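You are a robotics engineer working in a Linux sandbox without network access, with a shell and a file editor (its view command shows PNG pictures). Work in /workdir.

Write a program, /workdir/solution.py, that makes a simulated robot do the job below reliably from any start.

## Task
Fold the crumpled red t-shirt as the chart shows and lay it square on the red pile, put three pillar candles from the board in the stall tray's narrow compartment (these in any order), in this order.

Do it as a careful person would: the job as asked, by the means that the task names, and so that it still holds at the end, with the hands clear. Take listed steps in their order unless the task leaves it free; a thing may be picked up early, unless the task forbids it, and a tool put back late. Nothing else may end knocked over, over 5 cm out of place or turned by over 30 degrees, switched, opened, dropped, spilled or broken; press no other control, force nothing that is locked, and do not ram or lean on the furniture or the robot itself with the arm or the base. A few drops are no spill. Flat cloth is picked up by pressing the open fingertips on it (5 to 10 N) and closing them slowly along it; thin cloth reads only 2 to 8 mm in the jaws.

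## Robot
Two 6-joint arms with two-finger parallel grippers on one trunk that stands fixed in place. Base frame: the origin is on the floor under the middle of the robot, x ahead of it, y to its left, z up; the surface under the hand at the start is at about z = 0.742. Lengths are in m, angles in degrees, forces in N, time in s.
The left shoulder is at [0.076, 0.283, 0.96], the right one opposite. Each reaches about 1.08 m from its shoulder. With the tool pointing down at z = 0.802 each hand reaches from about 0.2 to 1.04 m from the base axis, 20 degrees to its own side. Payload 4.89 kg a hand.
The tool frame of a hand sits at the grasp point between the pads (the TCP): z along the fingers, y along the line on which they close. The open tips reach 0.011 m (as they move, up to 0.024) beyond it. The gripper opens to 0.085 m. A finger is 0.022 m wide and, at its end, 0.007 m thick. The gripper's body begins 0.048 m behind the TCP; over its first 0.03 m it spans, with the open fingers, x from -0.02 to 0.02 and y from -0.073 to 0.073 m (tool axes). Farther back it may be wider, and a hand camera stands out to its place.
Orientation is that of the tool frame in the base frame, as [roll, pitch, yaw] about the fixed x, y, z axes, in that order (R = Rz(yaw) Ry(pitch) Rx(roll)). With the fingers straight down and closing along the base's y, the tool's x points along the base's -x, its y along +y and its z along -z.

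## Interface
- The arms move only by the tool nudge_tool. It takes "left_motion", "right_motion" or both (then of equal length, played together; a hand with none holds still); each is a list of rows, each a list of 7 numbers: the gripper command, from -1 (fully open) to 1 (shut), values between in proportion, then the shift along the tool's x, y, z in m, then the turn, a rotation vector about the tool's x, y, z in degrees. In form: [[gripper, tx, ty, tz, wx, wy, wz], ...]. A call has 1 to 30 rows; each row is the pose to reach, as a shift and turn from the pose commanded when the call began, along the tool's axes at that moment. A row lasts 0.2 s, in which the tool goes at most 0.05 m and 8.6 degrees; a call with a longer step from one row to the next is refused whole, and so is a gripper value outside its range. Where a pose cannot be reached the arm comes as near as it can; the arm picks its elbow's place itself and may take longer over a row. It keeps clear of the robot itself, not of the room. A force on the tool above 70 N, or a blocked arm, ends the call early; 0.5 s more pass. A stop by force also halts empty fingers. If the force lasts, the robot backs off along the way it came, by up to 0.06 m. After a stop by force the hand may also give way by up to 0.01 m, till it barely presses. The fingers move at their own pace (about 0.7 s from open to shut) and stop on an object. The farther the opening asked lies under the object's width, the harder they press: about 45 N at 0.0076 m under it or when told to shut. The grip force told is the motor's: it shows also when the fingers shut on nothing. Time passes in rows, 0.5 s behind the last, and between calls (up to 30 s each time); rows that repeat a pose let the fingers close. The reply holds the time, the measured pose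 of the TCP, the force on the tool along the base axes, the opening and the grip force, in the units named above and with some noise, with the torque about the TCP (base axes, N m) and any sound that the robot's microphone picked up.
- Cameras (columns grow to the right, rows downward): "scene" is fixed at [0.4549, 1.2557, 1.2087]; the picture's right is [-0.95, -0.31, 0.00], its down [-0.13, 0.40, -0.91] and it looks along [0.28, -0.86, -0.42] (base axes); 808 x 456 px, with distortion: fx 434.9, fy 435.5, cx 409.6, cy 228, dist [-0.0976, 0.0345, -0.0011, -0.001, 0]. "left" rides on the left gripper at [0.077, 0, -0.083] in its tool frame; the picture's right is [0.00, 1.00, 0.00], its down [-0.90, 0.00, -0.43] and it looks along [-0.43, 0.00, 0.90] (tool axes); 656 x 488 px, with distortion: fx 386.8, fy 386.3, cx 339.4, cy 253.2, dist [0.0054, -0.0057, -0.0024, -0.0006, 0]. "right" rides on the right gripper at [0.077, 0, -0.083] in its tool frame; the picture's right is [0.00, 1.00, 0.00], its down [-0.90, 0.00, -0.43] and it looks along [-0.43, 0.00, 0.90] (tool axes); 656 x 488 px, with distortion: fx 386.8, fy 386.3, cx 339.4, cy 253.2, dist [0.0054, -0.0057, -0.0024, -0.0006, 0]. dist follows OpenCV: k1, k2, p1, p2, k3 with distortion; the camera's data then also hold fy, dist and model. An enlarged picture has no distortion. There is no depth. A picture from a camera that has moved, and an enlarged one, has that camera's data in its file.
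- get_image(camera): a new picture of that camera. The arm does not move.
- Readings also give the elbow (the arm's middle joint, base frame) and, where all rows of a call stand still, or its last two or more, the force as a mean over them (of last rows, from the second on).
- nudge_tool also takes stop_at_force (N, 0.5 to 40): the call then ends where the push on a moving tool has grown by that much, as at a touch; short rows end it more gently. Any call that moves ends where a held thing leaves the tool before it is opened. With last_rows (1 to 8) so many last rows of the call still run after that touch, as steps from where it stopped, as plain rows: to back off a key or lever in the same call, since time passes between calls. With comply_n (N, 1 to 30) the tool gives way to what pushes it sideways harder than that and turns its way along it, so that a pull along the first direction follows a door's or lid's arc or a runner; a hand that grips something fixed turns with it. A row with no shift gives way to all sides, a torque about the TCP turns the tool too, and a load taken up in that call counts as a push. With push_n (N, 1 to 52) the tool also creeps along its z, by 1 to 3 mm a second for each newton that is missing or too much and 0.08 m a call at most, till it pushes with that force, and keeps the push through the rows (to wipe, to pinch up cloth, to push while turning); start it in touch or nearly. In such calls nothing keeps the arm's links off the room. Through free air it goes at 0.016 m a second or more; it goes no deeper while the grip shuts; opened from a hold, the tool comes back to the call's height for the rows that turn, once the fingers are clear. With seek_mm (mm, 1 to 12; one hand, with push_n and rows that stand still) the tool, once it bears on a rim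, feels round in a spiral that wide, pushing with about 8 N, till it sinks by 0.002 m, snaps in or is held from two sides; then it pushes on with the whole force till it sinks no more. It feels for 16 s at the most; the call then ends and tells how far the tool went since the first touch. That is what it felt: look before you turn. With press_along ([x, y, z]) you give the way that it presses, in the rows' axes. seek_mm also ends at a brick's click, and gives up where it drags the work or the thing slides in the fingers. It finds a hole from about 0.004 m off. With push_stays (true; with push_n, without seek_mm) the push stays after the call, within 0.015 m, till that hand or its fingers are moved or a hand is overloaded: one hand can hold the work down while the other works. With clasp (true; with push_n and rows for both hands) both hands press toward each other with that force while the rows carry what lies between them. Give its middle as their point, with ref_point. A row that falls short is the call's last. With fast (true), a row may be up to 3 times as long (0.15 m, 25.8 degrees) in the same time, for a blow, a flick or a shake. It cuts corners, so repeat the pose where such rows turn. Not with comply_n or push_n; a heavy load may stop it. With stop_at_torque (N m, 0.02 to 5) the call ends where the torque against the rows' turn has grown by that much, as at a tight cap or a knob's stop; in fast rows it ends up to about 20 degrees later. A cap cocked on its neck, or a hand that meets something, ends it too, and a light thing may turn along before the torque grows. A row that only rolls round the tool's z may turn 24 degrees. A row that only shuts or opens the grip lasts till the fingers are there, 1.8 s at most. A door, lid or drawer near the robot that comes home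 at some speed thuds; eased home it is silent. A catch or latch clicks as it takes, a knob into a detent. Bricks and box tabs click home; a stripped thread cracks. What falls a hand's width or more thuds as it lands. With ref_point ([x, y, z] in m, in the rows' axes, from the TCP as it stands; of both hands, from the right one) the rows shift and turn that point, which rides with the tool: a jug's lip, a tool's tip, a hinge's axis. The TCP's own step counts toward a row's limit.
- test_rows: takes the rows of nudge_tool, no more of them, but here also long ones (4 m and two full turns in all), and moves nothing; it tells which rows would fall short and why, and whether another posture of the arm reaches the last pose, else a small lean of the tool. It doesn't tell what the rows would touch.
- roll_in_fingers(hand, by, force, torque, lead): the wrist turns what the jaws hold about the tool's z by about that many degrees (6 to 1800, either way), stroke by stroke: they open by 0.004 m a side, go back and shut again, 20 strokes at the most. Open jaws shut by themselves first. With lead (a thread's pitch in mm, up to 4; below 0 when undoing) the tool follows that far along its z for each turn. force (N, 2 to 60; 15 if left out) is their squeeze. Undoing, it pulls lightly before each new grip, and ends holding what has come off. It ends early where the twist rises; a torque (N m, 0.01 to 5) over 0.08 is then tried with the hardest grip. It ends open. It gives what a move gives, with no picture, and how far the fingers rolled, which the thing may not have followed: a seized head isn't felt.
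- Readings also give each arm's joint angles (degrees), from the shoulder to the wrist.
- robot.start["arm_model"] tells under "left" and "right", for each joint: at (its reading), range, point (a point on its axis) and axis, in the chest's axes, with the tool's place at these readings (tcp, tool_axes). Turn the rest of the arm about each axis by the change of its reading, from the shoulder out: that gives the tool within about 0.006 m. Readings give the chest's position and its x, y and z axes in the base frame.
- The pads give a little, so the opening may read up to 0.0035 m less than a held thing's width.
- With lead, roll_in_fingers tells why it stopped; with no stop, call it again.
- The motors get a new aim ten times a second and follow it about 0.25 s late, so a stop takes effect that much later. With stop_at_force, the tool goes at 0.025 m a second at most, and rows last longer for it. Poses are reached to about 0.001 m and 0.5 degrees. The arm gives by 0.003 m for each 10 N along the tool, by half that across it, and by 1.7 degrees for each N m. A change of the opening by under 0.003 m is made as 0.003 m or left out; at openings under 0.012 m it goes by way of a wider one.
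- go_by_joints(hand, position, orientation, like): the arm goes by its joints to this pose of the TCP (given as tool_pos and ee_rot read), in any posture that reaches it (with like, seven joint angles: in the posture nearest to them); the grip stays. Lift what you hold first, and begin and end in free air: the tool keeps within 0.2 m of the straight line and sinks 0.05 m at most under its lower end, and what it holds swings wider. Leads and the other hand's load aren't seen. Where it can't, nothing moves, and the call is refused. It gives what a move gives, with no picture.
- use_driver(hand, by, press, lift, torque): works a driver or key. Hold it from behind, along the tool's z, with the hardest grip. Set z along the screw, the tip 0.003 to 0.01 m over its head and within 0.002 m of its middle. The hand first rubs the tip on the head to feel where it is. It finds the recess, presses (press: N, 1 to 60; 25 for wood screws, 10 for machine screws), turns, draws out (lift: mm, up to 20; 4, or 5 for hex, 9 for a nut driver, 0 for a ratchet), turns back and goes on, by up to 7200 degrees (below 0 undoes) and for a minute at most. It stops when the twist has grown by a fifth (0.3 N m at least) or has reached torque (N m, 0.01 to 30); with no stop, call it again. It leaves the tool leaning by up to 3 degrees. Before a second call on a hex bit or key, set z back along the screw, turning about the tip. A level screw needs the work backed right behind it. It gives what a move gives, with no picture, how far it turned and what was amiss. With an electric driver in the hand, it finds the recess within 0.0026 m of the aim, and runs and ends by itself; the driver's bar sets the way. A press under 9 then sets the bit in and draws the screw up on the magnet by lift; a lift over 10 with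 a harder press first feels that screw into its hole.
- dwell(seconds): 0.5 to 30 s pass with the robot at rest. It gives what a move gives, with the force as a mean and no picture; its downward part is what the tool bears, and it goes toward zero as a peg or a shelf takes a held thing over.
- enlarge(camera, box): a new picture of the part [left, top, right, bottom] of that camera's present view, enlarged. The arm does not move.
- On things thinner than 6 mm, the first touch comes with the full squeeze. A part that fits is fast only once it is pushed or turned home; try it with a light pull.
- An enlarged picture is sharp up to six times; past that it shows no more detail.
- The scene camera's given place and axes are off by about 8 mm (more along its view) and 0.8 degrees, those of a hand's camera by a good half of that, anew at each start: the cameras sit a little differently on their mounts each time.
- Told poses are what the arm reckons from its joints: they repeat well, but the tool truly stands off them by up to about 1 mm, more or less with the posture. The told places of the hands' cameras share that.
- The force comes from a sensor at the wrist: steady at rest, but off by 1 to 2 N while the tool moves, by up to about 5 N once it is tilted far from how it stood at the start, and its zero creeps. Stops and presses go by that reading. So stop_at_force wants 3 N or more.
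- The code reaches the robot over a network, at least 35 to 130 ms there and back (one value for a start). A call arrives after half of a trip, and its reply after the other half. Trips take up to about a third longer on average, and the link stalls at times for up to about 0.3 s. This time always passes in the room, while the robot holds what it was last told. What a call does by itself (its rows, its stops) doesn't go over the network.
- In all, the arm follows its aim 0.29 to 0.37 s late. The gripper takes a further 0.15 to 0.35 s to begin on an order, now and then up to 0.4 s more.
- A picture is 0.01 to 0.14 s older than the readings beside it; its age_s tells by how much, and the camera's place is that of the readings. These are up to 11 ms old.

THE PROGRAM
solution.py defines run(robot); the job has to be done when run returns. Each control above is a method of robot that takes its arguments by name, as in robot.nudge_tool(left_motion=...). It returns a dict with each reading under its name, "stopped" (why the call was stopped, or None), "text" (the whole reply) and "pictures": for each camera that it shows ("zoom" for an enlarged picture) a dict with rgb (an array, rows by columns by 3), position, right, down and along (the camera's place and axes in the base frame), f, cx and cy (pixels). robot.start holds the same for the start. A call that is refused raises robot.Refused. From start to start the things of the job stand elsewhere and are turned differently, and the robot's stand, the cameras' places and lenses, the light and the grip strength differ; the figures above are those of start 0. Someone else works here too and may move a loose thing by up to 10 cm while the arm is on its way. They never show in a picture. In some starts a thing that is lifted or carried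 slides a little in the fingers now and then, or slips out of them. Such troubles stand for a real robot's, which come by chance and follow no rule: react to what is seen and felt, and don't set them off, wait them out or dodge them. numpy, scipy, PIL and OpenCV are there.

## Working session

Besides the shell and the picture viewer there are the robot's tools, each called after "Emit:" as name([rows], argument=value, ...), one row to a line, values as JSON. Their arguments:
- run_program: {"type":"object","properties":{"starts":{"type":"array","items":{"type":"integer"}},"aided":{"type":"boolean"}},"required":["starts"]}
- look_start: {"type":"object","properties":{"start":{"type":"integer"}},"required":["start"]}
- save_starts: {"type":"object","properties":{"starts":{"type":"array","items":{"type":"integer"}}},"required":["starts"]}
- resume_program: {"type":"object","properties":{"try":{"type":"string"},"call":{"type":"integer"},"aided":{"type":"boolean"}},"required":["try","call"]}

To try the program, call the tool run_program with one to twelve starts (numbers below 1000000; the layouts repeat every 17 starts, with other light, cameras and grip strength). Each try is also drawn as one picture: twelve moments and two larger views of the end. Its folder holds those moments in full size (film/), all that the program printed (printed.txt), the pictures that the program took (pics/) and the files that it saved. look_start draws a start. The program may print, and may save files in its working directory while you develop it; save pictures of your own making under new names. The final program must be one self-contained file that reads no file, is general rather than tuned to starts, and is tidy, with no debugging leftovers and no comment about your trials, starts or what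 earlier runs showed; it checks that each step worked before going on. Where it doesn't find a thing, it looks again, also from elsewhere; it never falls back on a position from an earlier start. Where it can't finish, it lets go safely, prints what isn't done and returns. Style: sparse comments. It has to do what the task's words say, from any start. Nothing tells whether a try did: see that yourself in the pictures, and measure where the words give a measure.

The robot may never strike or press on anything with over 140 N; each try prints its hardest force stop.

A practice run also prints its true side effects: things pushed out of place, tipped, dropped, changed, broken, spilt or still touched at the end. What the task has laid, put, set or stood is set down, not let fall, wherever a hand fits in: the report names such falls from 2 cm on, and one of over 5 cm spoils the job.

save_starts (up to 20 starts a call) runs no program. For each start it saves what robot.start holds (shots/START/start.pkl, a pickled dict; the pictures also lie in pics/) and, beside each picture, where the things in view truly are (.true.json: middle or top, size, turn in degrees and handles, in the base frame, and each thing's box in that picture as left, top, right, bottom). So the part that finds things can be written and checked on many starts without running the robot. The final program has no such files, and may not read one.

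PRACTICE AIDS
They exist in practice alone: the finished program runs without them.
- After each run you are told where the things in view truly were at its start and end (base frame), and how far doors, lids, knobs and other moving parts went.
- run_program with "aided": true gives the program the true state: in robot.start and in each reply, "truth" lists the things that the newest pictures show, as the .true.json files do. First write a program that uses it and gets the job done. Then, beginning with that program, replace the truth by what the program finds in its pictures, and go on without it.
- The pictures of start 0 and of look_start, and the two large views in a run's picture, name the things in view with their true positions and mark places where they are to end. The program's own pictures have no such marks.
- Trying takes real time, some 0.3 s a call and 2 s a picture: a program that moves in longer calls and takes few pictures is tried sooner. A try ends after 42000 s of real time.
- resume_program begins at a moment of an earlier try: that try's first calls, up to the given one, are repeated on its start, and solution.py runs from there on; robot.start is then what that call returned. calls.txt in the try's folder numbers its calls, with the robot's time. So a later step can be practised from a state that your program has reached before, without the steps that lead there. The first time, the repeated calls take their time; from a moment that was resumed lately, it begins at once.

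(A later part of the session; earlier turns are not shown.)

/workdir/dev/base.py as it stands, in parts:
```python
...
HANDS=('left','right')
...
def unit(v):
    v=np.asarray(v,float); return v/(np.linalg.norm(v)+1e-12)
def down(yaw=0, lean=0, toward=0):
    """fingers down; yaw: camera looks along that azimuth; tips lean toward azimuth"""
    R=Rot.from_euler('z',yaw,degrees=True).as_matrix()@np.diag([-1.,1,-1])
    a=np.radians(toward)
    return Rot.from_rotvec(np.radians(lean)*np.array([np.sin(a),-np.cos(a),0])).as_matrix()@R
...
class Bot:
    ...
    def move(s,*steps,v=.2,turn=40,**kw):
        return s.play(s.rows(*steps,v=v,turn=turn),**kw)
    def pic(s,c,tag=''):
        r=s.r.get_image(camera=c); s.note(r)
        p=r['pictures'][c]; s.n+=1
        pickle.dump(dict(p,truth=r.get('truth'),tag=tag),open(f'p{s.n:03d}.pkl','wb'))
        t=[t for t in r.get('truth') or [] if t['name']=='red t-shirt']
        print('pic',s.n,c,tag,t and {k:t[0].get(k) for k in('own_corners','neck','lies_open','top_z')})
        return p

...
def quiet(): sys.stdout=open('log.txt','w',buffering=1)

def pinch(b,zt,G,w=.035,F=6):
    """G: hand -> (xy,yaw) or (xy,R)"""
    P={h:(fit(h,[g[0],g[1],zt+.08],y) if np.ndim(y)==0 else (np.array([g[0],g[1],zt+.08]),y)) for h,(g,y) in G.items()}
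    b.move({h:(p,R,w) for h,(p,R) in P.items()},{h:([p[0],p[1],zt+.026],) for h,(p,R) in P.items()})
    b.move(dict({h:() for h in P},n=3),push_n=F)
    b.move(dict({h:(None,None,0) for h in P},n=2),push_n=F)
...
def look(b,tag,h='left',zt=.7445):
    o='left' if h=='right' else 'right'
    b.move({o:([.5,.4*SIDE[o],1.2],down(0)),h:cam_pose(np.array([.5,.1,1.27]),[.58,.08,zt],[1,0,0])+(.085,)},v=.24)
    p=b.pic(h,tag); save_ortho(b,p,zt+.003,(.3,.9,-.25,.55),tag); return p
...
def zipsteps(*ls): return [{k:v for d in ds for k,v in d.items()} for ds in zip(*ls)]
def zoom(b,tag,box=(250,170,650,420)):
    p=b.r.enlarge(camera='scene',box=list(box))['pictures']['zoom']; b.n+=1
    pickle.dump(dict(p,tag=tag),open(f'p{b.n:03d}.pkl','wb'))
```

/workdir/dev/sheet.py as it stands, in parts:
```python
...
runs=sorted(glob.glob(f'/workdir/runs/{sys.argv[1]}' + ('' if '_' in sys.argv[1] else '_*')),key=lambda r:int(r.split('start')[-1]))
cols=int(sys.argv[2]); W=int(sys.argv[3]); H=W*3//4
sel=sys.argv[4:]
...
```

View /tmp/a.png

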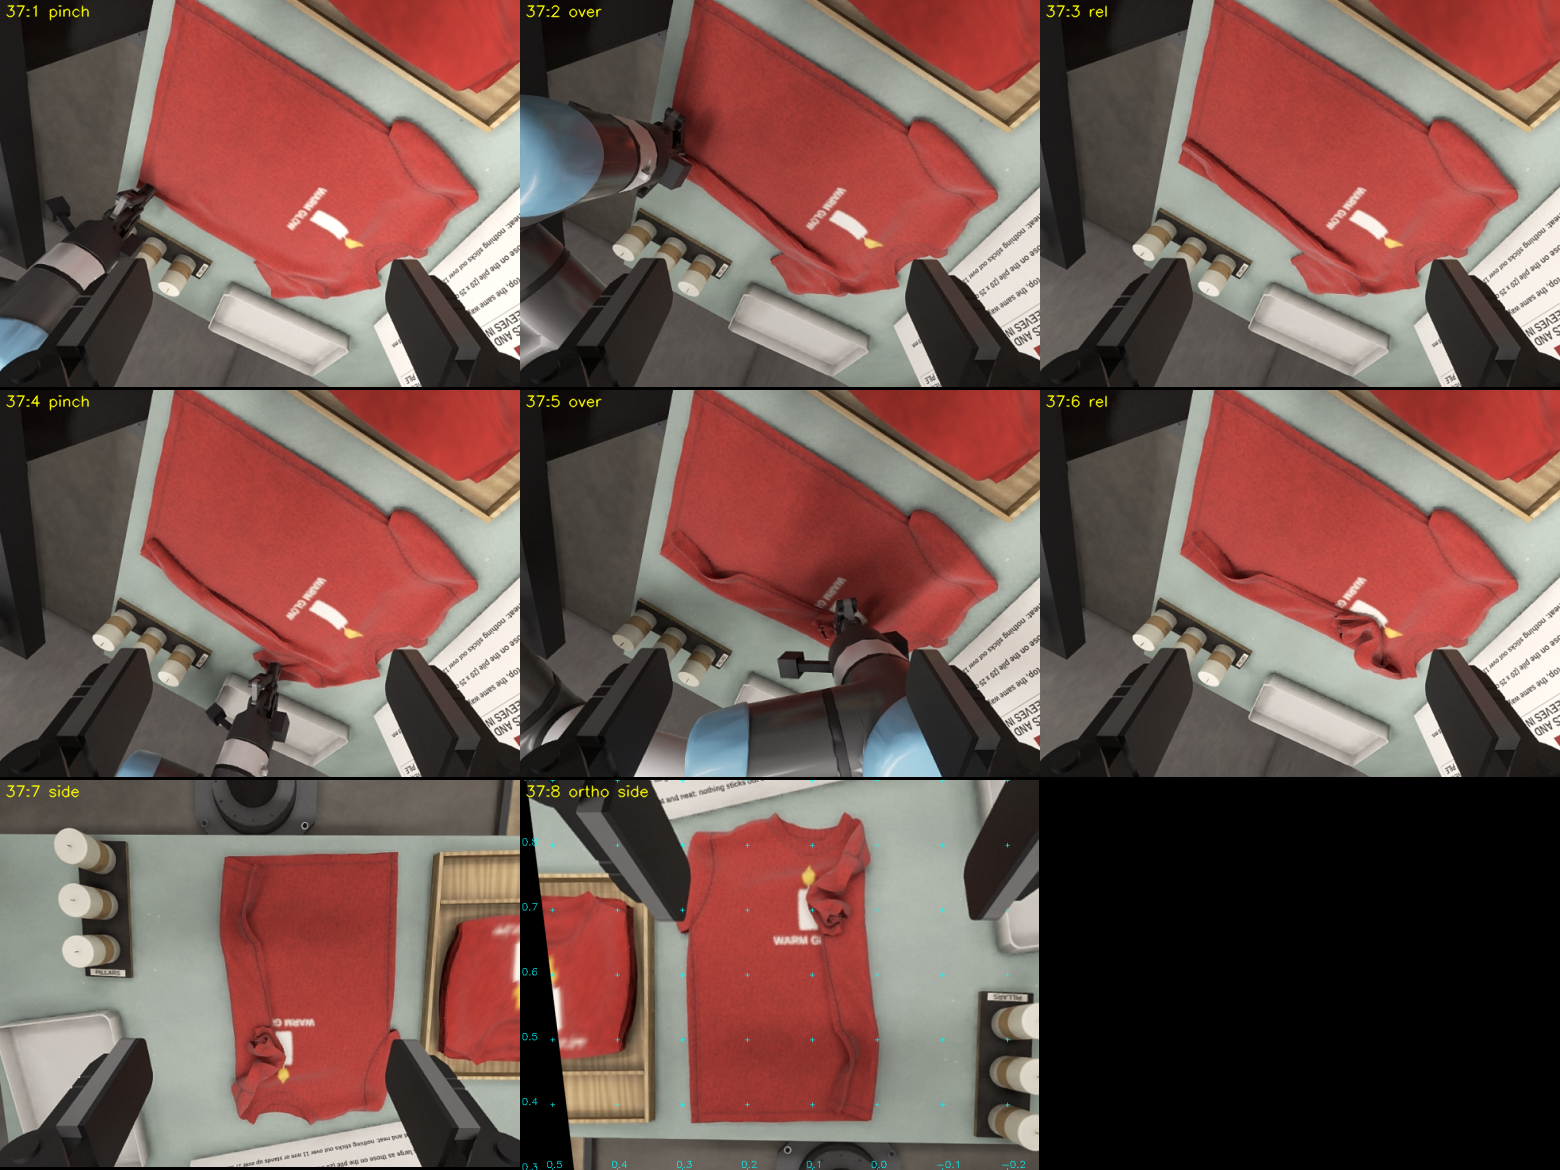

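```bash
cd /workdir && python3 - <<'E'
import pickle,cv2,numpy as np
L=lambda n:pickle.load(open(f'runs/016_start37/p{n:03d}.pkl','rb'))['rgb'][:,:,::-1]
a=cv2.resize(L(3)[130:400,150:510],None,fx=2.2,fy=2.2,interpolation=cv2.INTER_CUBIC)
b=cv2.resize(L(6)[130:400,150:510],None,fx=2.2,fy=2.2,interpolation=cv2.INTER_CUBIC)
import glob
f=sorted(glob.glob('runs/016_start37/film/*'));print(f)
c=cv2.imread(f[-1]); print(c.shape)
c=cv2.resize(cv2.imread([x for x in f if 'end' not in x][-1])[180:340,270:590],(1584,792),interpolation=cv2.INTER_CUBIC)
cv2.imwrite('/tmp/a.png',np.vstack([np.hstack([a,b]),c]))
E
```

```text
['runs/016_start37/film/00_99s.png', 'runs/016_start37/film/01_105s.png', 'runs/016_start37/film/02_111s.png', 'runs/016_start37/film/03_111s.png', 'runs/016_start37/film/04_121s.png', 'runs/016_start37/film/05_130s.png', 'runs/016_start37/film/06_140s.png', 'runs/016_start37/film/07_150s.png', 'runs/016_start37/film/08_159s.png', 'runs/016_start37/film/09_159s.png', 'runs/016_start37/film/10_168s.png', 'runs/016_start37/film/11_170s.png']
(400, 640, 3)
```

View /tmp/a.png

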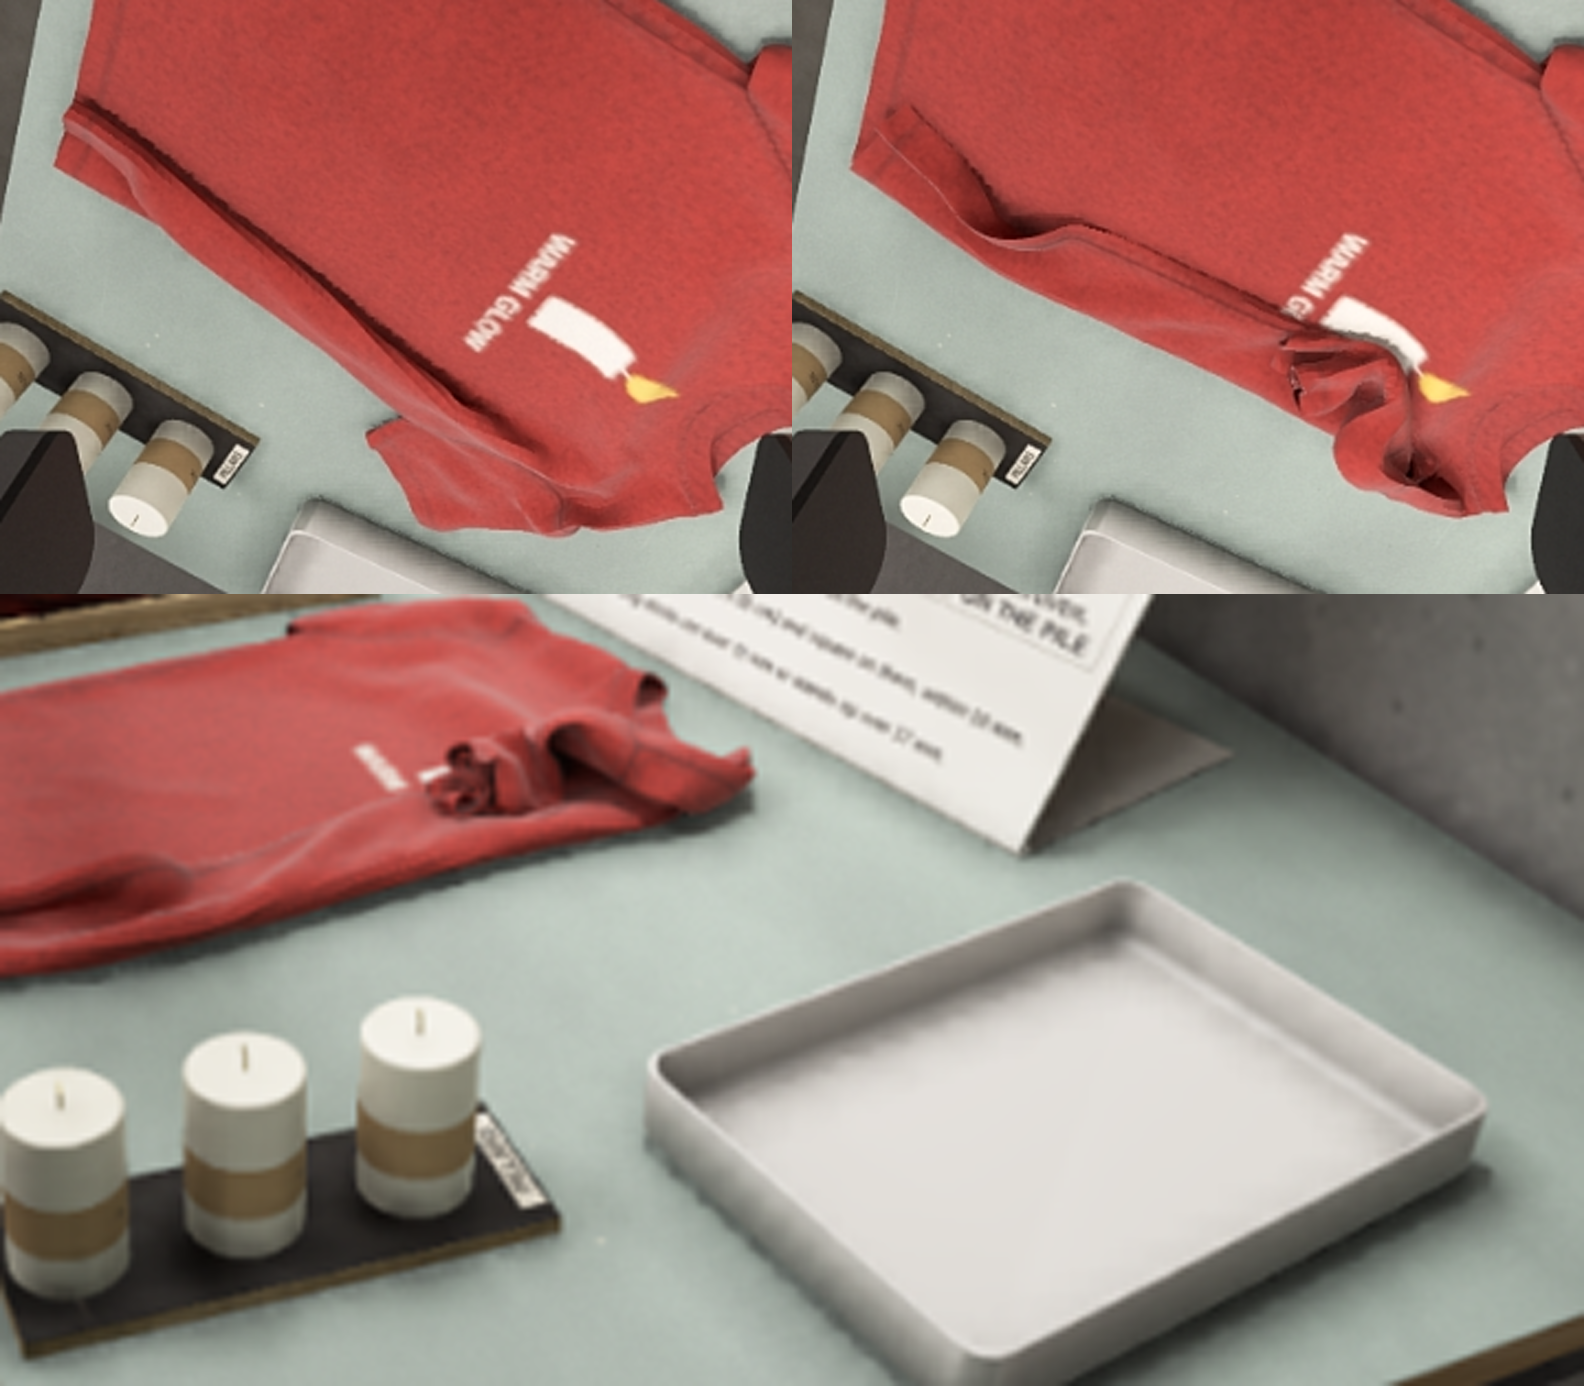

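```bash
cd /workdir && tail -2 runs/016_start37/calls.txt && cat > solution.py <<'E'
import sys,os; sys.path.insert(0,'/workdir/dev')
from base import *
def run(robot):
    quiet()
    b=Bot(robot); zt=.7445
    b.move({'left':([.55,.45,1.05],down(0))})
    B=(340,220,580,360)
    zoom(b,'before',B)
    for pts in ([(.70,.07),(.735,.08),(.77,.05),(.80,.04)],[(.41,.03),(.45,.03),(.49,.03),(.53,.02),(.57,.02)]):
        for x,y in pts:
            b.move({'right':([x,y,zt+.1],down(0),.012)},{'right':([x,y,zt+.029],)},{'n':2},{'right':([x,y,zt+.1],)})
        b.move({'right':([.6,-.1,1.1],)})
        zoom(b,'after',B); b.pic('scene','s')
E
```

```text
83 170.3 s nudge_tool
84 170.4 s get_image
```

Emit:
resume_program(try="016_start37", call=84, aided=true)

```text
start 37: the program ran to its end; ended at 202 s after 17 calls; force stops 0; side effects: none; picture: runs/017_start37/film.png
truly, at the start (base frame, m): red t-shirt middle [0.814, -0.25, 0.771], its own corners (two of the hem, then the upper outer ends) [[0.799, -0.33, 0.75], [0.701, -0.188, 0.75], [0.83, -0.183, 0.749], [0.83, -0.269, 0.749]], the middle of its top edge [0.832, -0.18, 0.75], 19% lying open; pillar candle middle [0.458, -0.192, 0.791], turned 88.0 degrees; stall tray's narrow compartment top [0.419, 0.458, 0.75], turned -89.0 degrees; pillar candle middle [0.53, -0.194, 0.791], turned 88.0 degrees; pillar candle middle [0.386, -0.19, 0.791], turned 88.0 degrees; folding chart middle [0.972, 0.158, 0.877], turned -77.0 degrees; plastic tray middle [0.796, -0.266, 0.762], turned -82.0 degrees; folded red t-shirt middle [0.594, 0.46, 0.781], turned -89.0 degrees; board middle [0.468, -0.192, 0.749], turned 88.0 degrees
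truly, at the end (base frame, m): red t-shirt middle [0.629, 0.133, 0.751], its own corners (two of the hem, then the upper outer ends) [[0.379, 0.27, 0.749], [0.399, 0.064, 0.763], [0.69, 0.038, 0.759], [0.735, 0.261, 0.745]], the middle of its top edge [0.828, 0.105, 0.746], 69% lying open; pillar candle middle [0.458, -0.192, 0.791], turned 88.0 degrees; stall tray's narrow compartment top [0.419, 0.458, 0.75], turned -89.0 degrees; pillar candle middle [0.53, -0.194, 0.791], turned 88.0 degrees; pillar candle middle [0.386, -0.19, 0.791], turned 88.0 degrees; folded red t-shirt middle [0.594, 0.46, 0.781], turned -89.0 degrees; folded red t-shirt middle [0.602, 0.463, 0.761], turned -90.0 degrees; stall tray middle [0.563, 0.46, 0.755], turned -89.0 degrees; board middle [0.468, -0.192, 0.749], turned 88.0 degrees; plastic tray middle [0.796, -0.266, 0.762], turned -82.0 degrees
```

```bash
cd /workdir && python3 dev/sheet.py 017 2 790 'before|after' && cut -c1-200 runs/017_start37/log.txt
```

```text
[move] t=173.2 real=1 stop=None l: p=[0.5504, 0.4508, 1.0504] F=[0.2, -0.5, -0.6] w=0.0853 g=0.1 []
[move] t=178.3 real=13 stop=None r: p=[0.6976, 0.0706, 0.8428] F=[-0.2, -1.2, -0.9] w=0.0115 g=0.0 []
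[move] t=180.4 real=25 stop=None r: p=[0.7351, 0.08, 0.8448] F=[-0.1, -0.2, -1.0] w=0.0115 g=0.1 []
[move] t=182.7 real=33 stop=None r: p=[0.7699, 0.0496, 0.8452] F=[-0.2, -0.6, -0.5] w=0.0115 g=0.1 []
[move] t=184.8 real=42 stop=None r: p=[0.8002, 0.0404, 0.8442] F=[-0.3, -0.9, -0.4] w=0.0115 g=0.0 []
[move] t=187.3 real=43 stop=None r: p=[0.5988, -0.0999, 1.0987] F=[-0.6, -0.8, -0.5] w=0.0115 g=0.0 []
pic 3 scene s {'own_corners': [[0.379, 0.27, 0.749], [0.396, 0.055, 0.756], [0.69, 0.039, 0.759], [0.735, 0.261, 0.745]], 'neck': [0.828, 0.105, 0.746], 'lies_open': 0.68, 'top_z': 0.783}
[move] t=191.2 real=50 stop=None r: p=[0.4102, 0.0303, 0.8454] F=[-0.1, -0.6, -0.5] w=0.0115 g=0.0 []
[move] t=193.2 real=57 stop=None r: p=[0.45, 0.0303, 0.8443] F=[-0.2, -0.8, -0.8] w=0.0115 g=0.0 []
[move] t=195.5 real=63 stop=None r: p=[0.4895, 0.0299, 0.8452] F=[-0.4, -0.7, -0.7] w=0.0115 g=0.0 []
[move] t=197.8 real=69 stop=None r: p=[0.5303, 0.0203, 0.8442] F=[0.2, -0.9, -0.3] w=0.0115 g=0.1 []
[move] t=199.9 real=76 stop=None r: p=[0.5703, 0.0202, 0.8446] F=[0.3, -0.9, -0.2] w=0.0115 g=0.1 []
[move] t=202.2 real=77 stop=None r: p=[0.5994, -0.0997, 1.1003] F=[-0.8, -0.1, 0.0] w=0.0115 g=0.0 []
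pic 5 scene s {'own_corners': [[0.379, 0.27, 0.749], [0.399, 0.064, 0.763], [0.69, 0.038, 0.759], [0.735, 0.261, 0.745]], 'neck': [0.828, 0.105, 0.746], 'lies_open': 0.69, 'top_z': 0.783}
```

View /tmp/a.png

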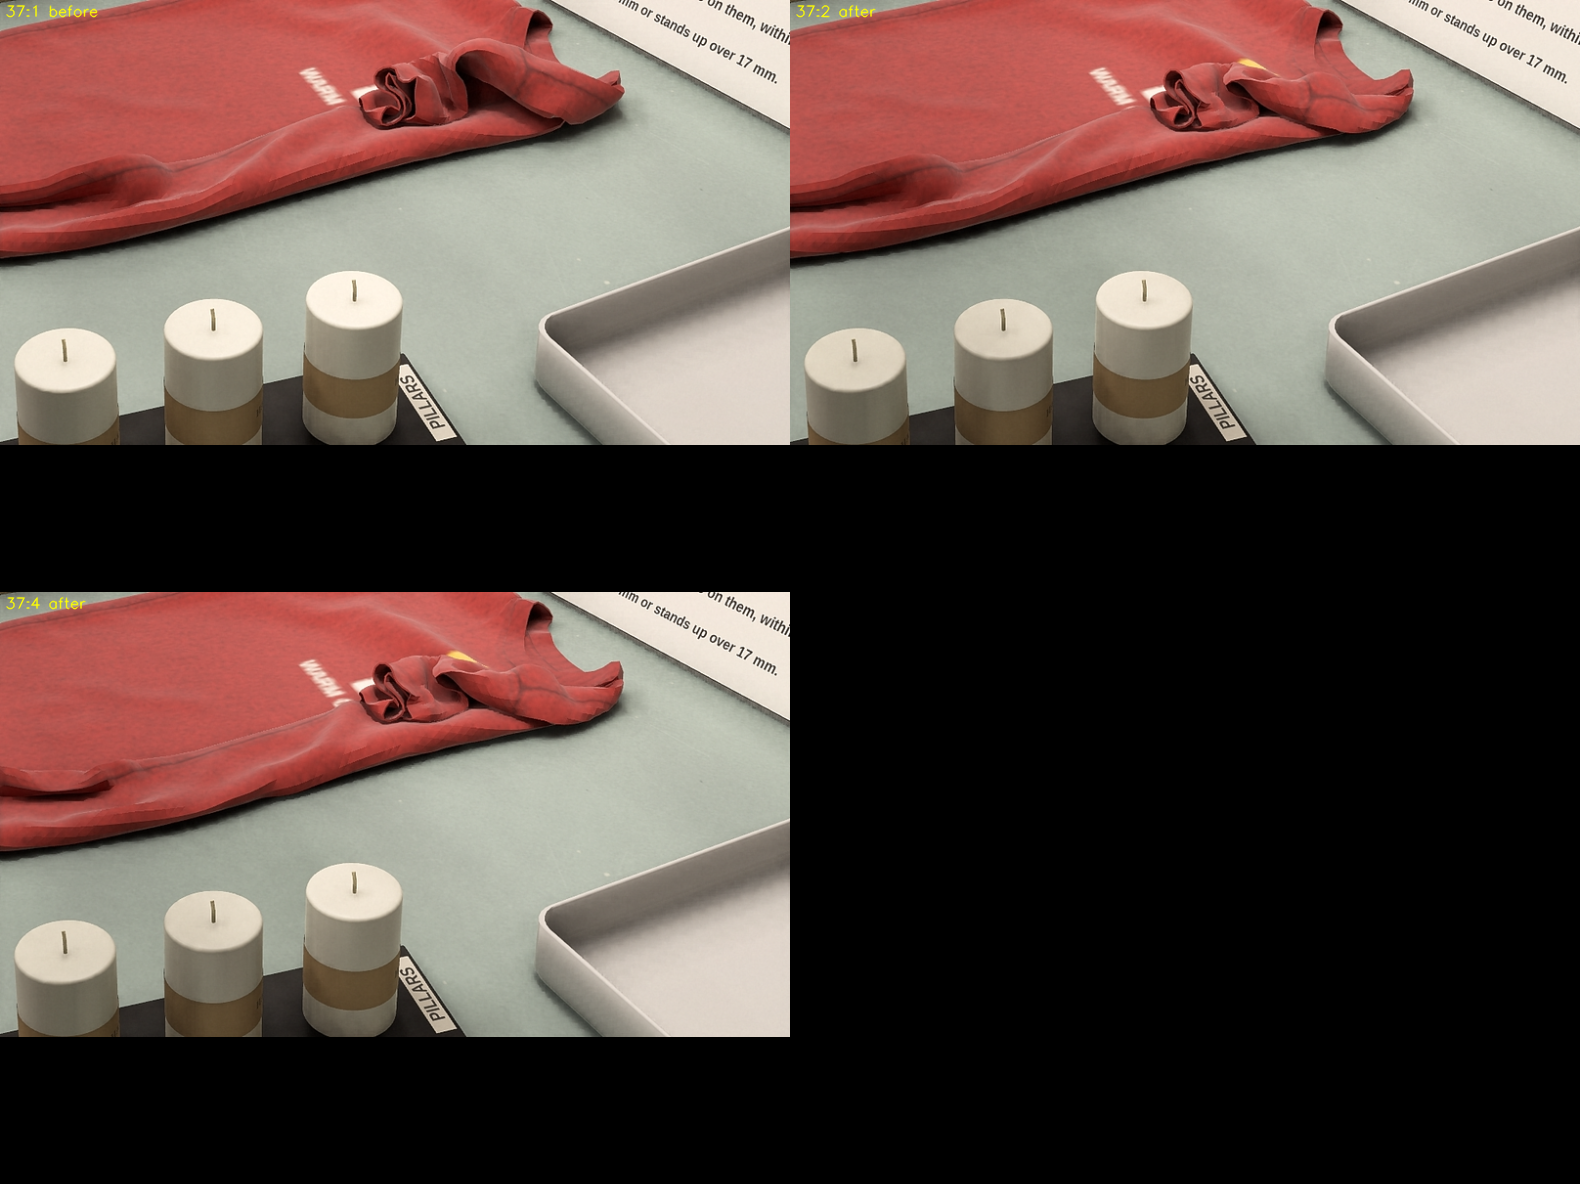

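```bash
cd /workdir && cat >> dev/base.py <<'E'

def hinge(h,a,y0,zt,yaw,n=12,hs=.85,z1=.010,short=.008,lean1=0):
    """fold about the line y=y0"""
    r=y0-a[1]; sg=np.sign(r); out=[]
    x0=down(yaw)[:,0]
    for k in range(1,n+1):
        t=k/n; th=np.pi*t
        x=Rot.from_rotvec([-sg*th,0,0]).as_matrix()@x0; x[2]*=.4; x=unit(x)
        zz=np.array([0,-sg*np.tan(np.radians(lean1*t)),-1]); z=unit(zz-x*(x@zz)); R=np.stack([x,np.cross(z,x),z],1)
        out.append({h:([a[0],y0-r*np.cos(th)-sg*short*t,zt+.024+abs(r)*hs*np.sin(th)+z1*t],R)})
    return out
def letgo(b,hs,w=.02,d=(0,0)):
    b.move({h:(None,None,w) for h in hs},dict({h:(b.p[h]+[d[0],d[1],.035],) for h in hs},v=.08),{h:(b.p[h]+[d[0],d[1],.14],) for h in hs})
E
cat > solution.py <<'E'
import sys,os; sys.path.insert(0,'/workdir/dev')
from base import *
def run(robot):
    quiet()
    b=Bot(robot); zt=.7445
    B=(290,190,580,360)
    s=[.735,-.14+.032]; c=[.383+.024,-.066+.024]
    b.move({'right':([.41,-.2,1.0],),'left':([.72,0,1.0],down(0))})
    pinch(b,zt,{'left':(s,0),'right':(c,-45)},w=.024)
    zoom(b,'pinch',B)
    st=zipsteps(hinge('left',s,.013,zt,0),hinge('right',c,.013,zt,-45))
    b.move(*st[:6]); zoom(b,'mid',B)
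    b.move(*st[6:]); zoom(b,'over',B)
    letgo(b,HANDS); zoom(b,'rel',B)
    look(b,'side')
E
```

```text
(no output)
```

Emit:
resume_program(try="015_start37", call=63, aided=true)

```text
start 37: the program ran to its end; ended at 156 s after 13 calls; force stops 0; side effects: none; picture: runs/018_start37/film.png
truly, at the start (base frame, m): red t-shirt middle [0.814, -0.25, 0.771], its own corners (two of the hem, then the upper outer ends) [[0.799, -0.33, 0.75], [0.701, -0.188, 0.75], [0.83, -0.183, 0.749], [0.83, -0.269, 0.749]], the middle of its top edge [0.832, -0.18, 0.75], 19% lying open; pillar candle middle [0.458, -0.192, 0.791], turned 88.0 degrees; stall tray's narrow compartment top [0.419, 0.458, 0.75], turned -89.0 degrees; pillar candle middle [0.53, -0.194, 0.791], turned 88.0 degrees; pillar candle middle [0.386, -0.19, 0.791], turned 88.0 degrees; folding chart middle [0.972, 0.158, 0.877], turned -77.0 degrees; plastic tray middle [0.796, -0.266, 0.762], turned -82.0 degrees; folded red t-shirt middle [0.594, 0.46, 0.781], turned -89.0 degrees; board middle [0.468, -0.192, 0.749], turned 88.0 degrees
truly, at the end (base frame, m): red t-shirt middle [0.628, 0.134, 0.752], its own corners (two of the hem, then the upper outer ends) [[0.38, 0.275, 0.749], [0.413, 0.04, 0.754], [0.726, 0.088, 0.776], [0.736, 0.26, 0.745]], the middle of its top edge [0.824, 0.099, 0.746], 67% lying open; pillar candle middle [0.458, -0.192, 0.791], turned 88.0 degrees; stall tray's narrow compartment top [0.419, 0.458, 0.75], turned -89.0 degrees; pillar candle middle [0.53, -0.194, 0.791], turned 88.0 degrees; pillar candle middle [0.386, -0.19, 0.791], turned 88.0 degrees
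```

```bash
cd /workdir && python3 dev/sheet.py 018 2 720 && cut -c1-260 runs/018_start37/log.txt
```

```text
[move] t=135.8 real=1 stop=None l: p=[0.7202, 0.0003, 0.9997] F=[-0.1, -0.2, -0.3] w=0.0853 g=0.0 r: p=[0.4096, -0.1997, 1.0009] F=[0.1, -0.9, -0.5] w=0.085 g=0.1 []
[move] t=138.1 real=5 stop=None l: p=[0.7359, -0.1087, 0.7705] F=[-1.0, -0.6, 3.3] w=0.0241 g=0.3 r: p=[0.4072, -0.0408, 0.7717] F=[-0.3, -0.7, 0.9] w=0.0245 g=0.1 []
[move] t=139.4 real=13 stop=None l: p=[0.7359, -0.1089, 0.7704] F=[-0.93, -0.03, 4.7] w=0.0241 g=0.3 r: p=[0.4071, -0.0406, 0.7708] F=[-1.06, -1.26, 5.19] w=0.0248 g=0.7 []
[move] t=145.3 real=73 stop=None l: p=[0.7362, -0.1084, 0.7706] F=[-0.54, -0.03, 5.91] w=0.0014 g=3.7 r: p=[0.4076, -0.0403, 0.7711] F=[-0.9, -0.25, 6.49] w=0.0029 g=24.6 []
[move] t=147.8 real=101 stop=None l: p=[0.7347, 0.0101, 0.8727] F=[0.1, -0.2, -0.3] w=0.0014 g=3.3 r: p=[0.4065, 0.0084, 0.8177] F=[-0.3, -0.2, -0.7] w=0.0025 g=24.8 []
[move] t=150.4 real=120 stop=None l: p=[0.7348, 0.125, 0.7788] F=[-0.4, -0.4, 0.0] w=0.0014 g=3.6 r: p=[0.4076, 0.0603, 0.7789] F=[0.6, -0.5, 0.5] w=0.0025 g=24.6 []
[move] t=153.0 real=137 stop=None l: p=[0.7337, 0.1253, 0.9182] F=[0.0, 0.0, -0.3] w=0.0194 g=0.1 r: p=[0.4071, 0.0609, 0.9185] F=[-0.2, -0.5, -0.4] w=0.0194 g=0.1 []
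[move] t=156.2 real=140 stop=None l: p=[0.5493, 0.0969, 1.1682] F=[0.2, 0.2, -0.2] w=0.0853 g=0.0 r: p=[0.5007, -0.3999, 1.2012] F=[0.4, -0.4, -0.7] w=0.0194 g=0.1 []
pic 5 left side {'own_corners': [[0.38, 0.275, 0.749], [0.413, 0.04, 0.754], [0.726, 0.088, 0.776], [0.736, 0.26, 0.745]], 'neck': [0.824, 0.099, 0.746], 'lies_open': 0.67, 'top_z': 0.785}
```

View /tmp/a.png

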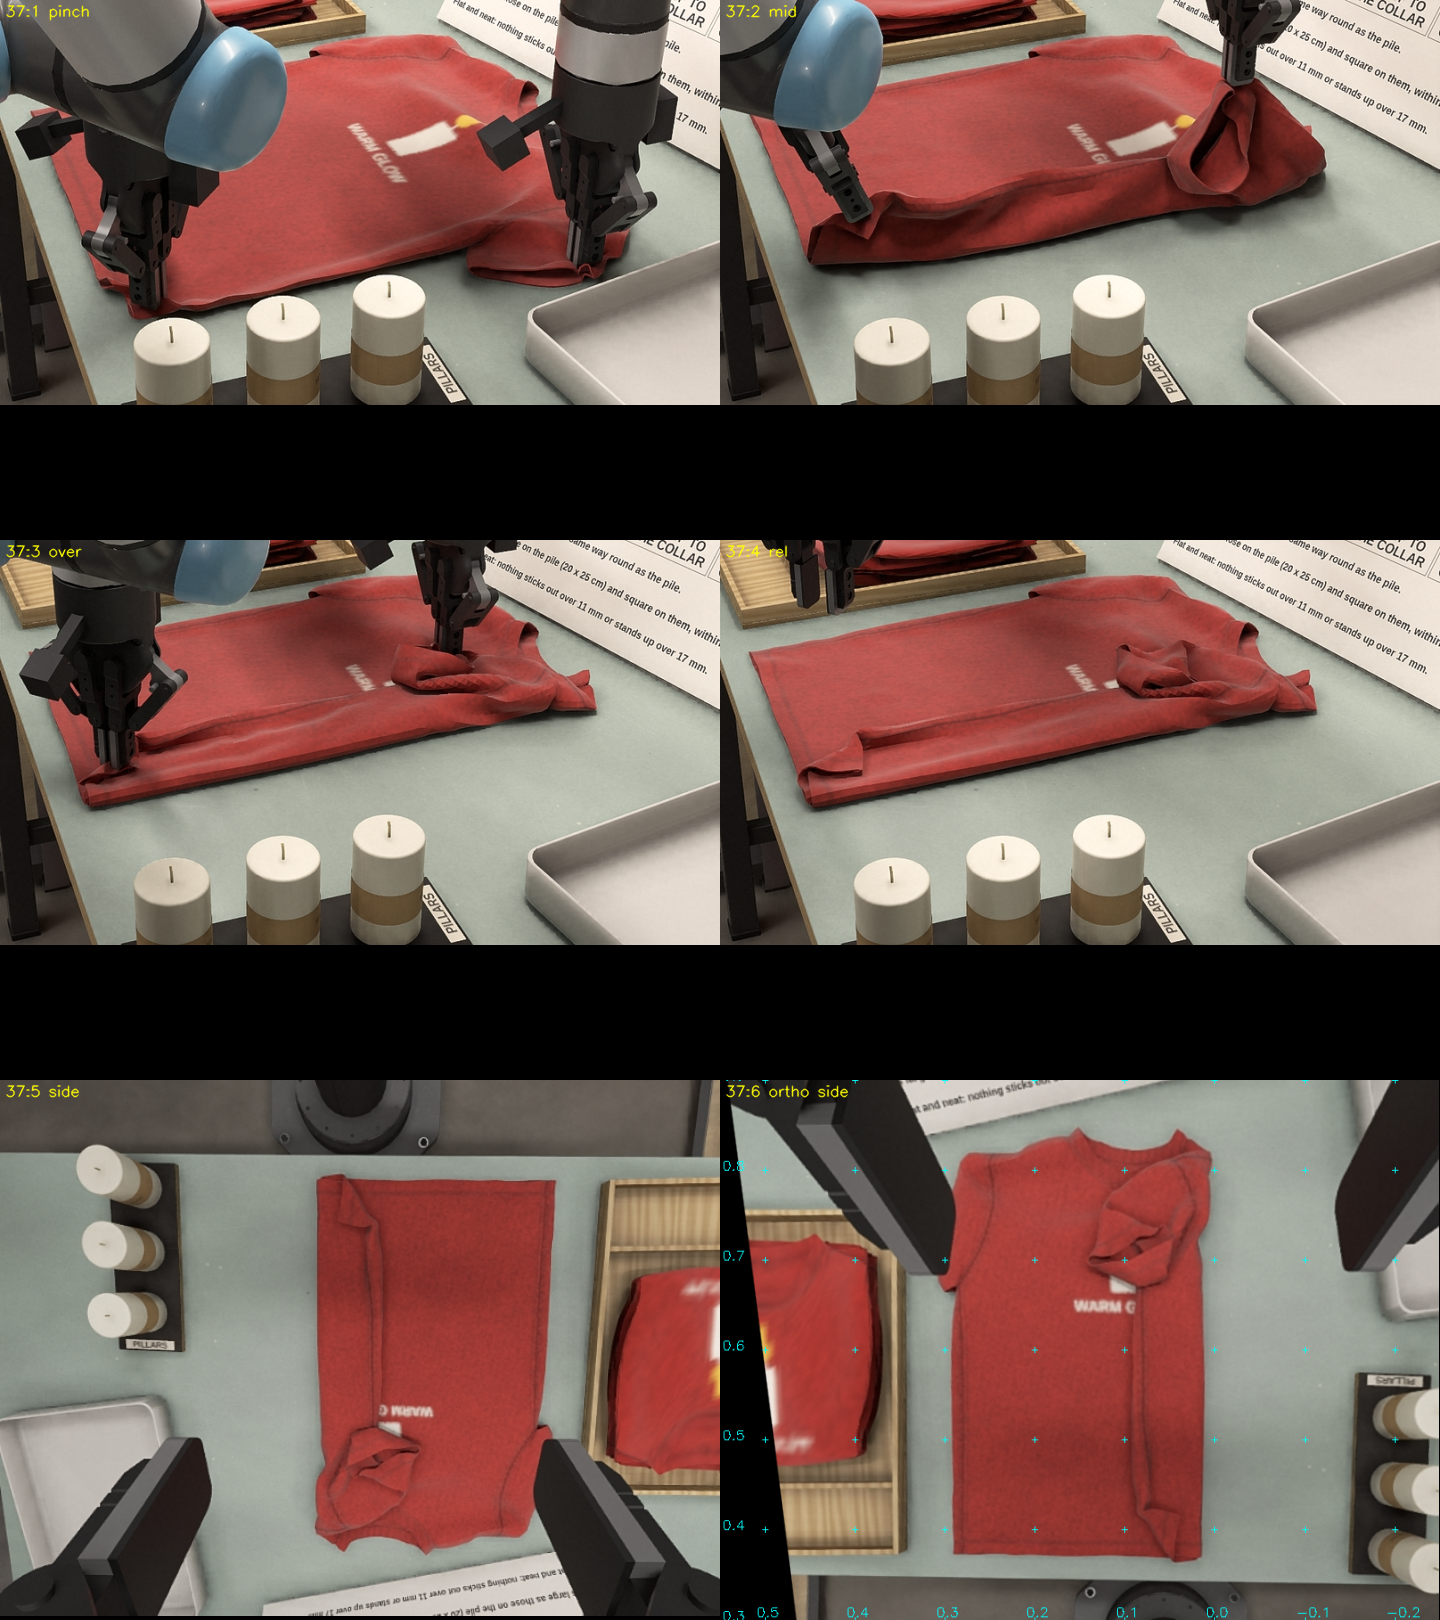

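```bash
cd /workdir && tail -1 runs/018_start37/calls.txt && cat > solution.py <<'E'
import sys,os; sys.path.insert(0,'/workdir/dev')
from base import *
def run(robot):
    quiet()
    b=Bot(robot); zt=.7445
    B=(270,170,560,340)
    s=[.745,.293-.024]; c=[.372+.03,.29-.016]
    b.move({'right':([.41,-.1,1.0],),'left':([.75,0.3,1.0],down(0))},{'right':([.41,.2,.86],)})
    pinch(b,zt,{'left':(s,0),'right':(c,0)},w=.03)
    zoom(b,'pinch',B)
    st=zipsteps(hinge('left',s,.22,zt,0),hinge('right',c,.22,zt,0))
    b.move(*st); zoom(b,'over',B)
    letgo(b,HANDS,d=(0,-.03))
    b.move({'right':([.41,-.1,1.0],)}); zoom(b,'rel',B)
    look(b,'side')
E
```

```text
76 156.2 s get_image
```

Emit:
resume_program(try="018_start37", call=76, aided=true)

```text
start 37: the program ran to its end; ended at 178 s after 12 calls; force stops 0; side effects: none; picture: runs/019_start37/film.png
truly, at the start (base frame, m): red t-shirt middle [0.814, -0.25, 0.771], its own corners (two of the hem, then the upper outer ends) [[0.799, -0.33, 0.75], [0.701, -0.188, 0.75], [0.83, -0.183, 0.749], [0.83, -0.269, 0.749]], the middle of its top edge [0.832, -0.18, 0.75], 19% lying open; pillar candle middle [0.458, -0.192, 0.791], turned 88.0 degrees; stall tray's narrow compartment top [0.419, 0.458, 0.75], turned -89.0 degrees; pillar candle middle [0.53, -0.194, 0.791], turned 88.0 degrees; pillar candle middle [0.386, -0.19, 0.791], turned 88.0 degrees; folding chart middle [0.972, 0.158, 0.877], turned -77.0 degrees; plastic tray middle [0.796, -0.266, 0.762], turned -82.0 degrees; folded red t-shirt middle [0.594, 0.46, 0.781], turned -89.0 degrees; board middle [0.468, -0.192, 0.749], turned 88.0 degrees
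truly, at the end (base frame, m): red t-shirt middle [0.628, 0.127, 0.753], its own corners (two of the hem, then the upper outer ends) [[0.379, 0.164, 0.756], [0.409, 0.058, 0.754], [0.724, 0.096, 0.775], [0.749, 0.248, 0.75]], the middle of its top edge [0.823, 0.106, 0.746], 52% lying open; pillar candle middle [0.458, -0.192, 0.791], turned 88.0 degrees; stall tray's narrow compartment top [0.419, 0.458, 0.75], turned -89.0 degrees; pillar candle middle [0.53, -0.194, 0.791], turned 88.0 degrees; pillar candle middle [0.386, -0.19, 0.791], turned 88.0 degrees
```

```bash
cd /workdir && sed -i 's/H=W\*3\/\/4/H=int(W*float(os.environ.get("ASP",.66)))/' dev/sheet.py && python3 dev/sheet.py 019 2 720 1 2 3 5 && cut -c1-360 runs/019_start37/log.txt
```

```text
[move] t=160.9 real=2 stop=None l: p=[0.7503, 0.2999, 0.9998] F=[-0.2, -0.3, -0.3] w=0.0853 g=0.0 r: p=[0.4122, 0.2009, 0.8593] F=[-0.1, -0.6, -0.2] w=0.0194 g=0.1 []
[move] t=163.2 real=8 stop=None l: p=[0.746, 0.2692, 0.7719] F=[-0.3, 0.0, 4.8] w=0.0295 g=0.3 r: p=[0.4029, 0.2737, 0.7713] F=[-0.4, -0.4, 0.4] w=0.0302 g=0.0 []
[move] t=164.5 real=20 stop=None l: p=[0.7461, 0.2693, 0.7719] F=[-0.56, 0.05, 5.24] w=0.0295 g=0.3 r: p=[0.4029, 0.2742, 0.7702] F=[-0.93, -0.86, 5.32] w=0.031 g=1.0 []
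[move] t=167.0 real=45 stop=None l: p=[0.7461, 0.2684, 0.7729] F=[0.19, -0.58, 6.45] w=0.0032 g=25.4 r: p=[0.4037, 0.2742, 0.7711] F=[-0.78, -1.78, 5.57] w=0.0025 g=25.4 []
[move] t=170.2 real=74 stop=None l: p=[0.7443, 0.1791, 0.7764] F=[-0.6, -0.4, 1.5] w=0.0032 g=25.1 r: p=[0.4019, 0.1734, 0.7755] F=[0.0, -0.9, 1.3] w=0.0025 g=25.1 []
[move] t=172.9 real=91 stop=None l: p=[0.7441, 0.1493, 0.9156] F=[-0.3, -0.3, -0.7] w=0.0205 g=0.0 r: p=[0.4021, 0.1438, 0.9154] F=[-0.3, -0.5, -0.5] w=0.0205 g=0.0 []
[move] t=175.0 real=93 stop=None r: p=[0.4104, -0.1009, 0.999] F=[-0.7, -0.1, -0.3] w=0.0205 g=0.1 []
[move] t=177.4 real=94 stop=None l: p=[0.5498, 0.0966, 1.169] F=[0.7, 0.2, -0.5] w=0.0853 g=0.1 r: p=[0.5022, -0.3985, 1.2003] F=[-0.3, -0.3, -0.5] w=0.0205 g=0.0 []
pic 4 left side {'own_corners': [[0.379, 0.164, 0.756], [0.409, 0.058, 0.754], [0.724, 0.096, 0.775], [0.749, 0.248, 0.75]], 'neck': [0.823, 0.106, 0.746], 'lies_open': 0.52, 'top_z': 0.781}
```

View /tmp/a.png

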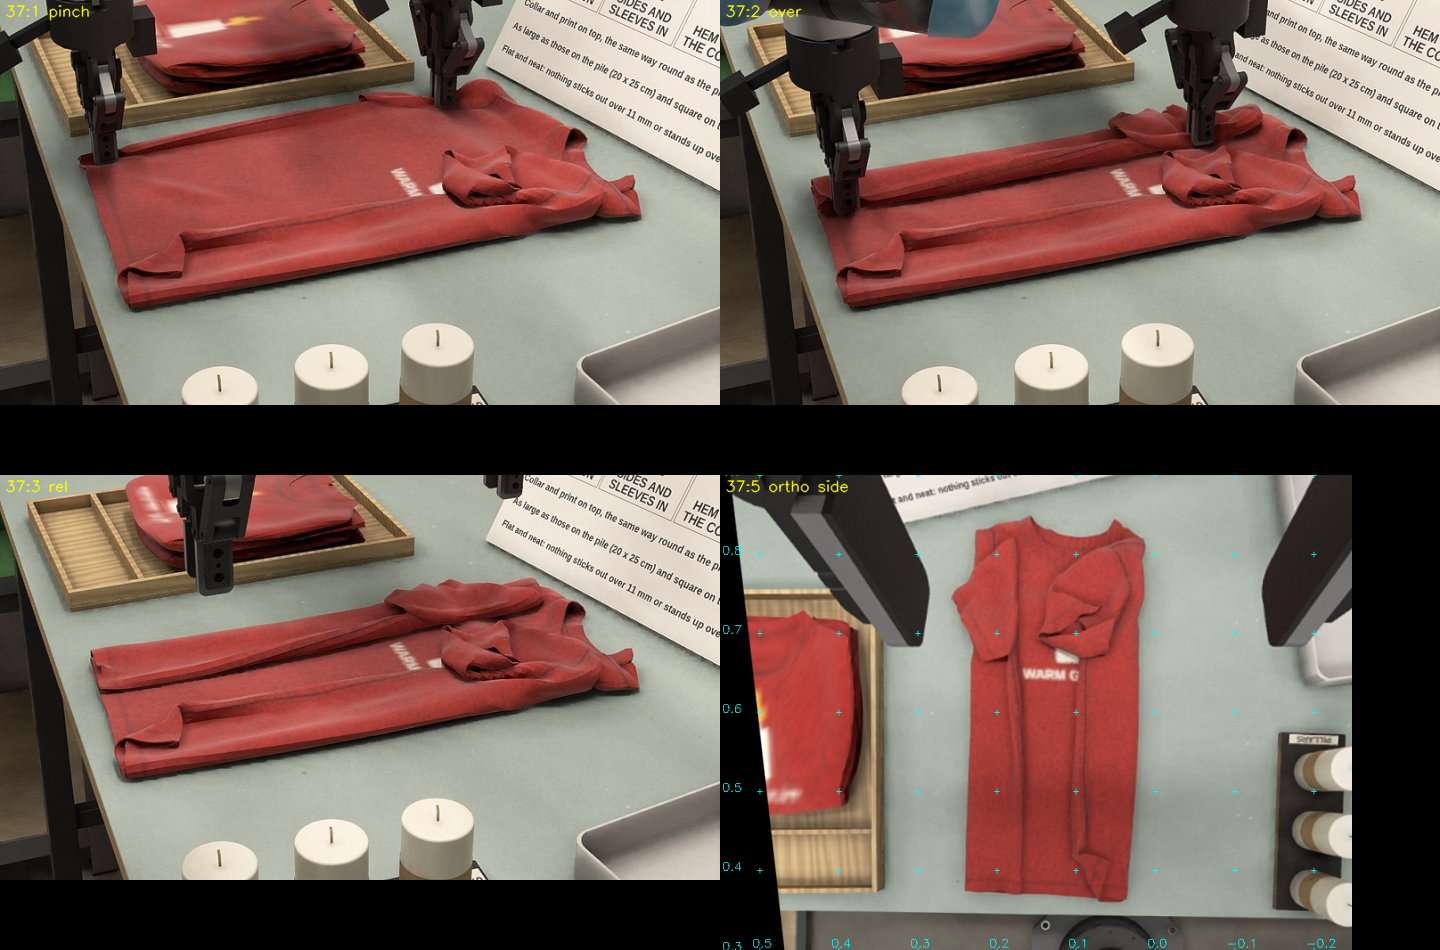

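```bash
cd /workdir && tail -1 runs/019_start37/calls.txt && cat > solution.py <<'E'
import sys,os; sys.path.insert(0,'/workdir/dev')
from base import *
def run(robot):
    quiet()
    b=Bot(robot); zt=.7445
    B=(270,170,560,340)
    G={'left':([.372+.017,.208],-90),'right':([.364+.017,.066],90)}
    b.move({'right':([.41,.0,1.0],down(90)),'left':([.41,0.3,1.0],down(-90))})
    pinch(b,zt,{h:(g,down(y,10,y)) for h,(g,y) in G.items()},w=.03)
    zoom(b,'pinch',B)
    x0=.60-.015; st=[]
    for k in range(1,19):
        t=k/18; th=np.pi*t; d={}
        for h,(g,y) in G.items():
            r=x0-g[0]
            d[h]=([x0-r*np.cos(th)-.012*t,g[1]-.018*t,zt+.024+r*.7*np.sin(th)+.02*t],)
        st.append(d)
    b.move(*st[:9]); zoom(b,'mid',B)
    b.move(*st[9:]); zoom(b,'over',B)
    letgo(b,HANDS,d=(.03,0))
    b.move({'right':([.7,-.2,1.1],)}); zoom(b,'rel',B)
    look(b,'side')
E
```

```text
88 177.5 s get_image
```

Emit:
resume_program(try="019_start37", call=88, aided=true)

```text
start 37: the program ran to its end; ended at 199 s after 14 calls; force stops 0; side effects: none; picture: runs/020_start37/film.png
truly, at the start (base frame, m): red t-shirt middle [0.814, -0.25, 0.771], its own corners (two of the hem, then the upper outer ends) [[0.799, -0.33, 0.75], [0.701, -0.188, 0.75], [0.83, -0.183, 0.749], [0.83, -0.269, 0.749]], the middle of its top edge [0.832, -0.18, 0.75], 19% lying open; pillar candle middle [0.458, -0.192, 0.791], turned 88.0 degrees; stall tray's narrow compartment top [0.419, 0.458, 0.75], turned -89.0 degrees; pillar candle middle [0.53, -0.194, 0.791], turned 88.0 degrees; pillar candle middle [0.386, -0.19, 0.791], turned 88.0 degrees; folding chart middle [0.972, 0.158, 0.877], turned -77.0 degrees; plastic tray middle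 [0.796, -0.266, 0.762], turned -82.0 degrees; folded red t-shirt middle [0.594, 0.46, 0.781], turned -89.0 degrees; board middle [0.468, -0.192, 0.749], turned 88.0 degrees
truly, at the end (base frame, m): red t-shirt middle [0.698, 0.125, 0.758], its own corners (two of the hem, then the upper outer ends) [[0.79, 0.146, 0.756], [0.773, 0.056, 0.76], [0.72, 0.094, 0.766], [0.741, 0.246, 0.751]], the middle of its top edge [0.816, 0.102, 0.746], 28% lying open; pillar candle middle [0.458, -0.192, 0.791], turned 88.0 degrees; stall tray's narrow compartment top [0.419, 0.458, 0.75], turned -89.0 degrees; pillar candle middle [0.53, -0.194, 0.791], turned 88.0 degrees; pillar candle middle [0.386, -0.19, 0.791], turned 88.0 degrees
```

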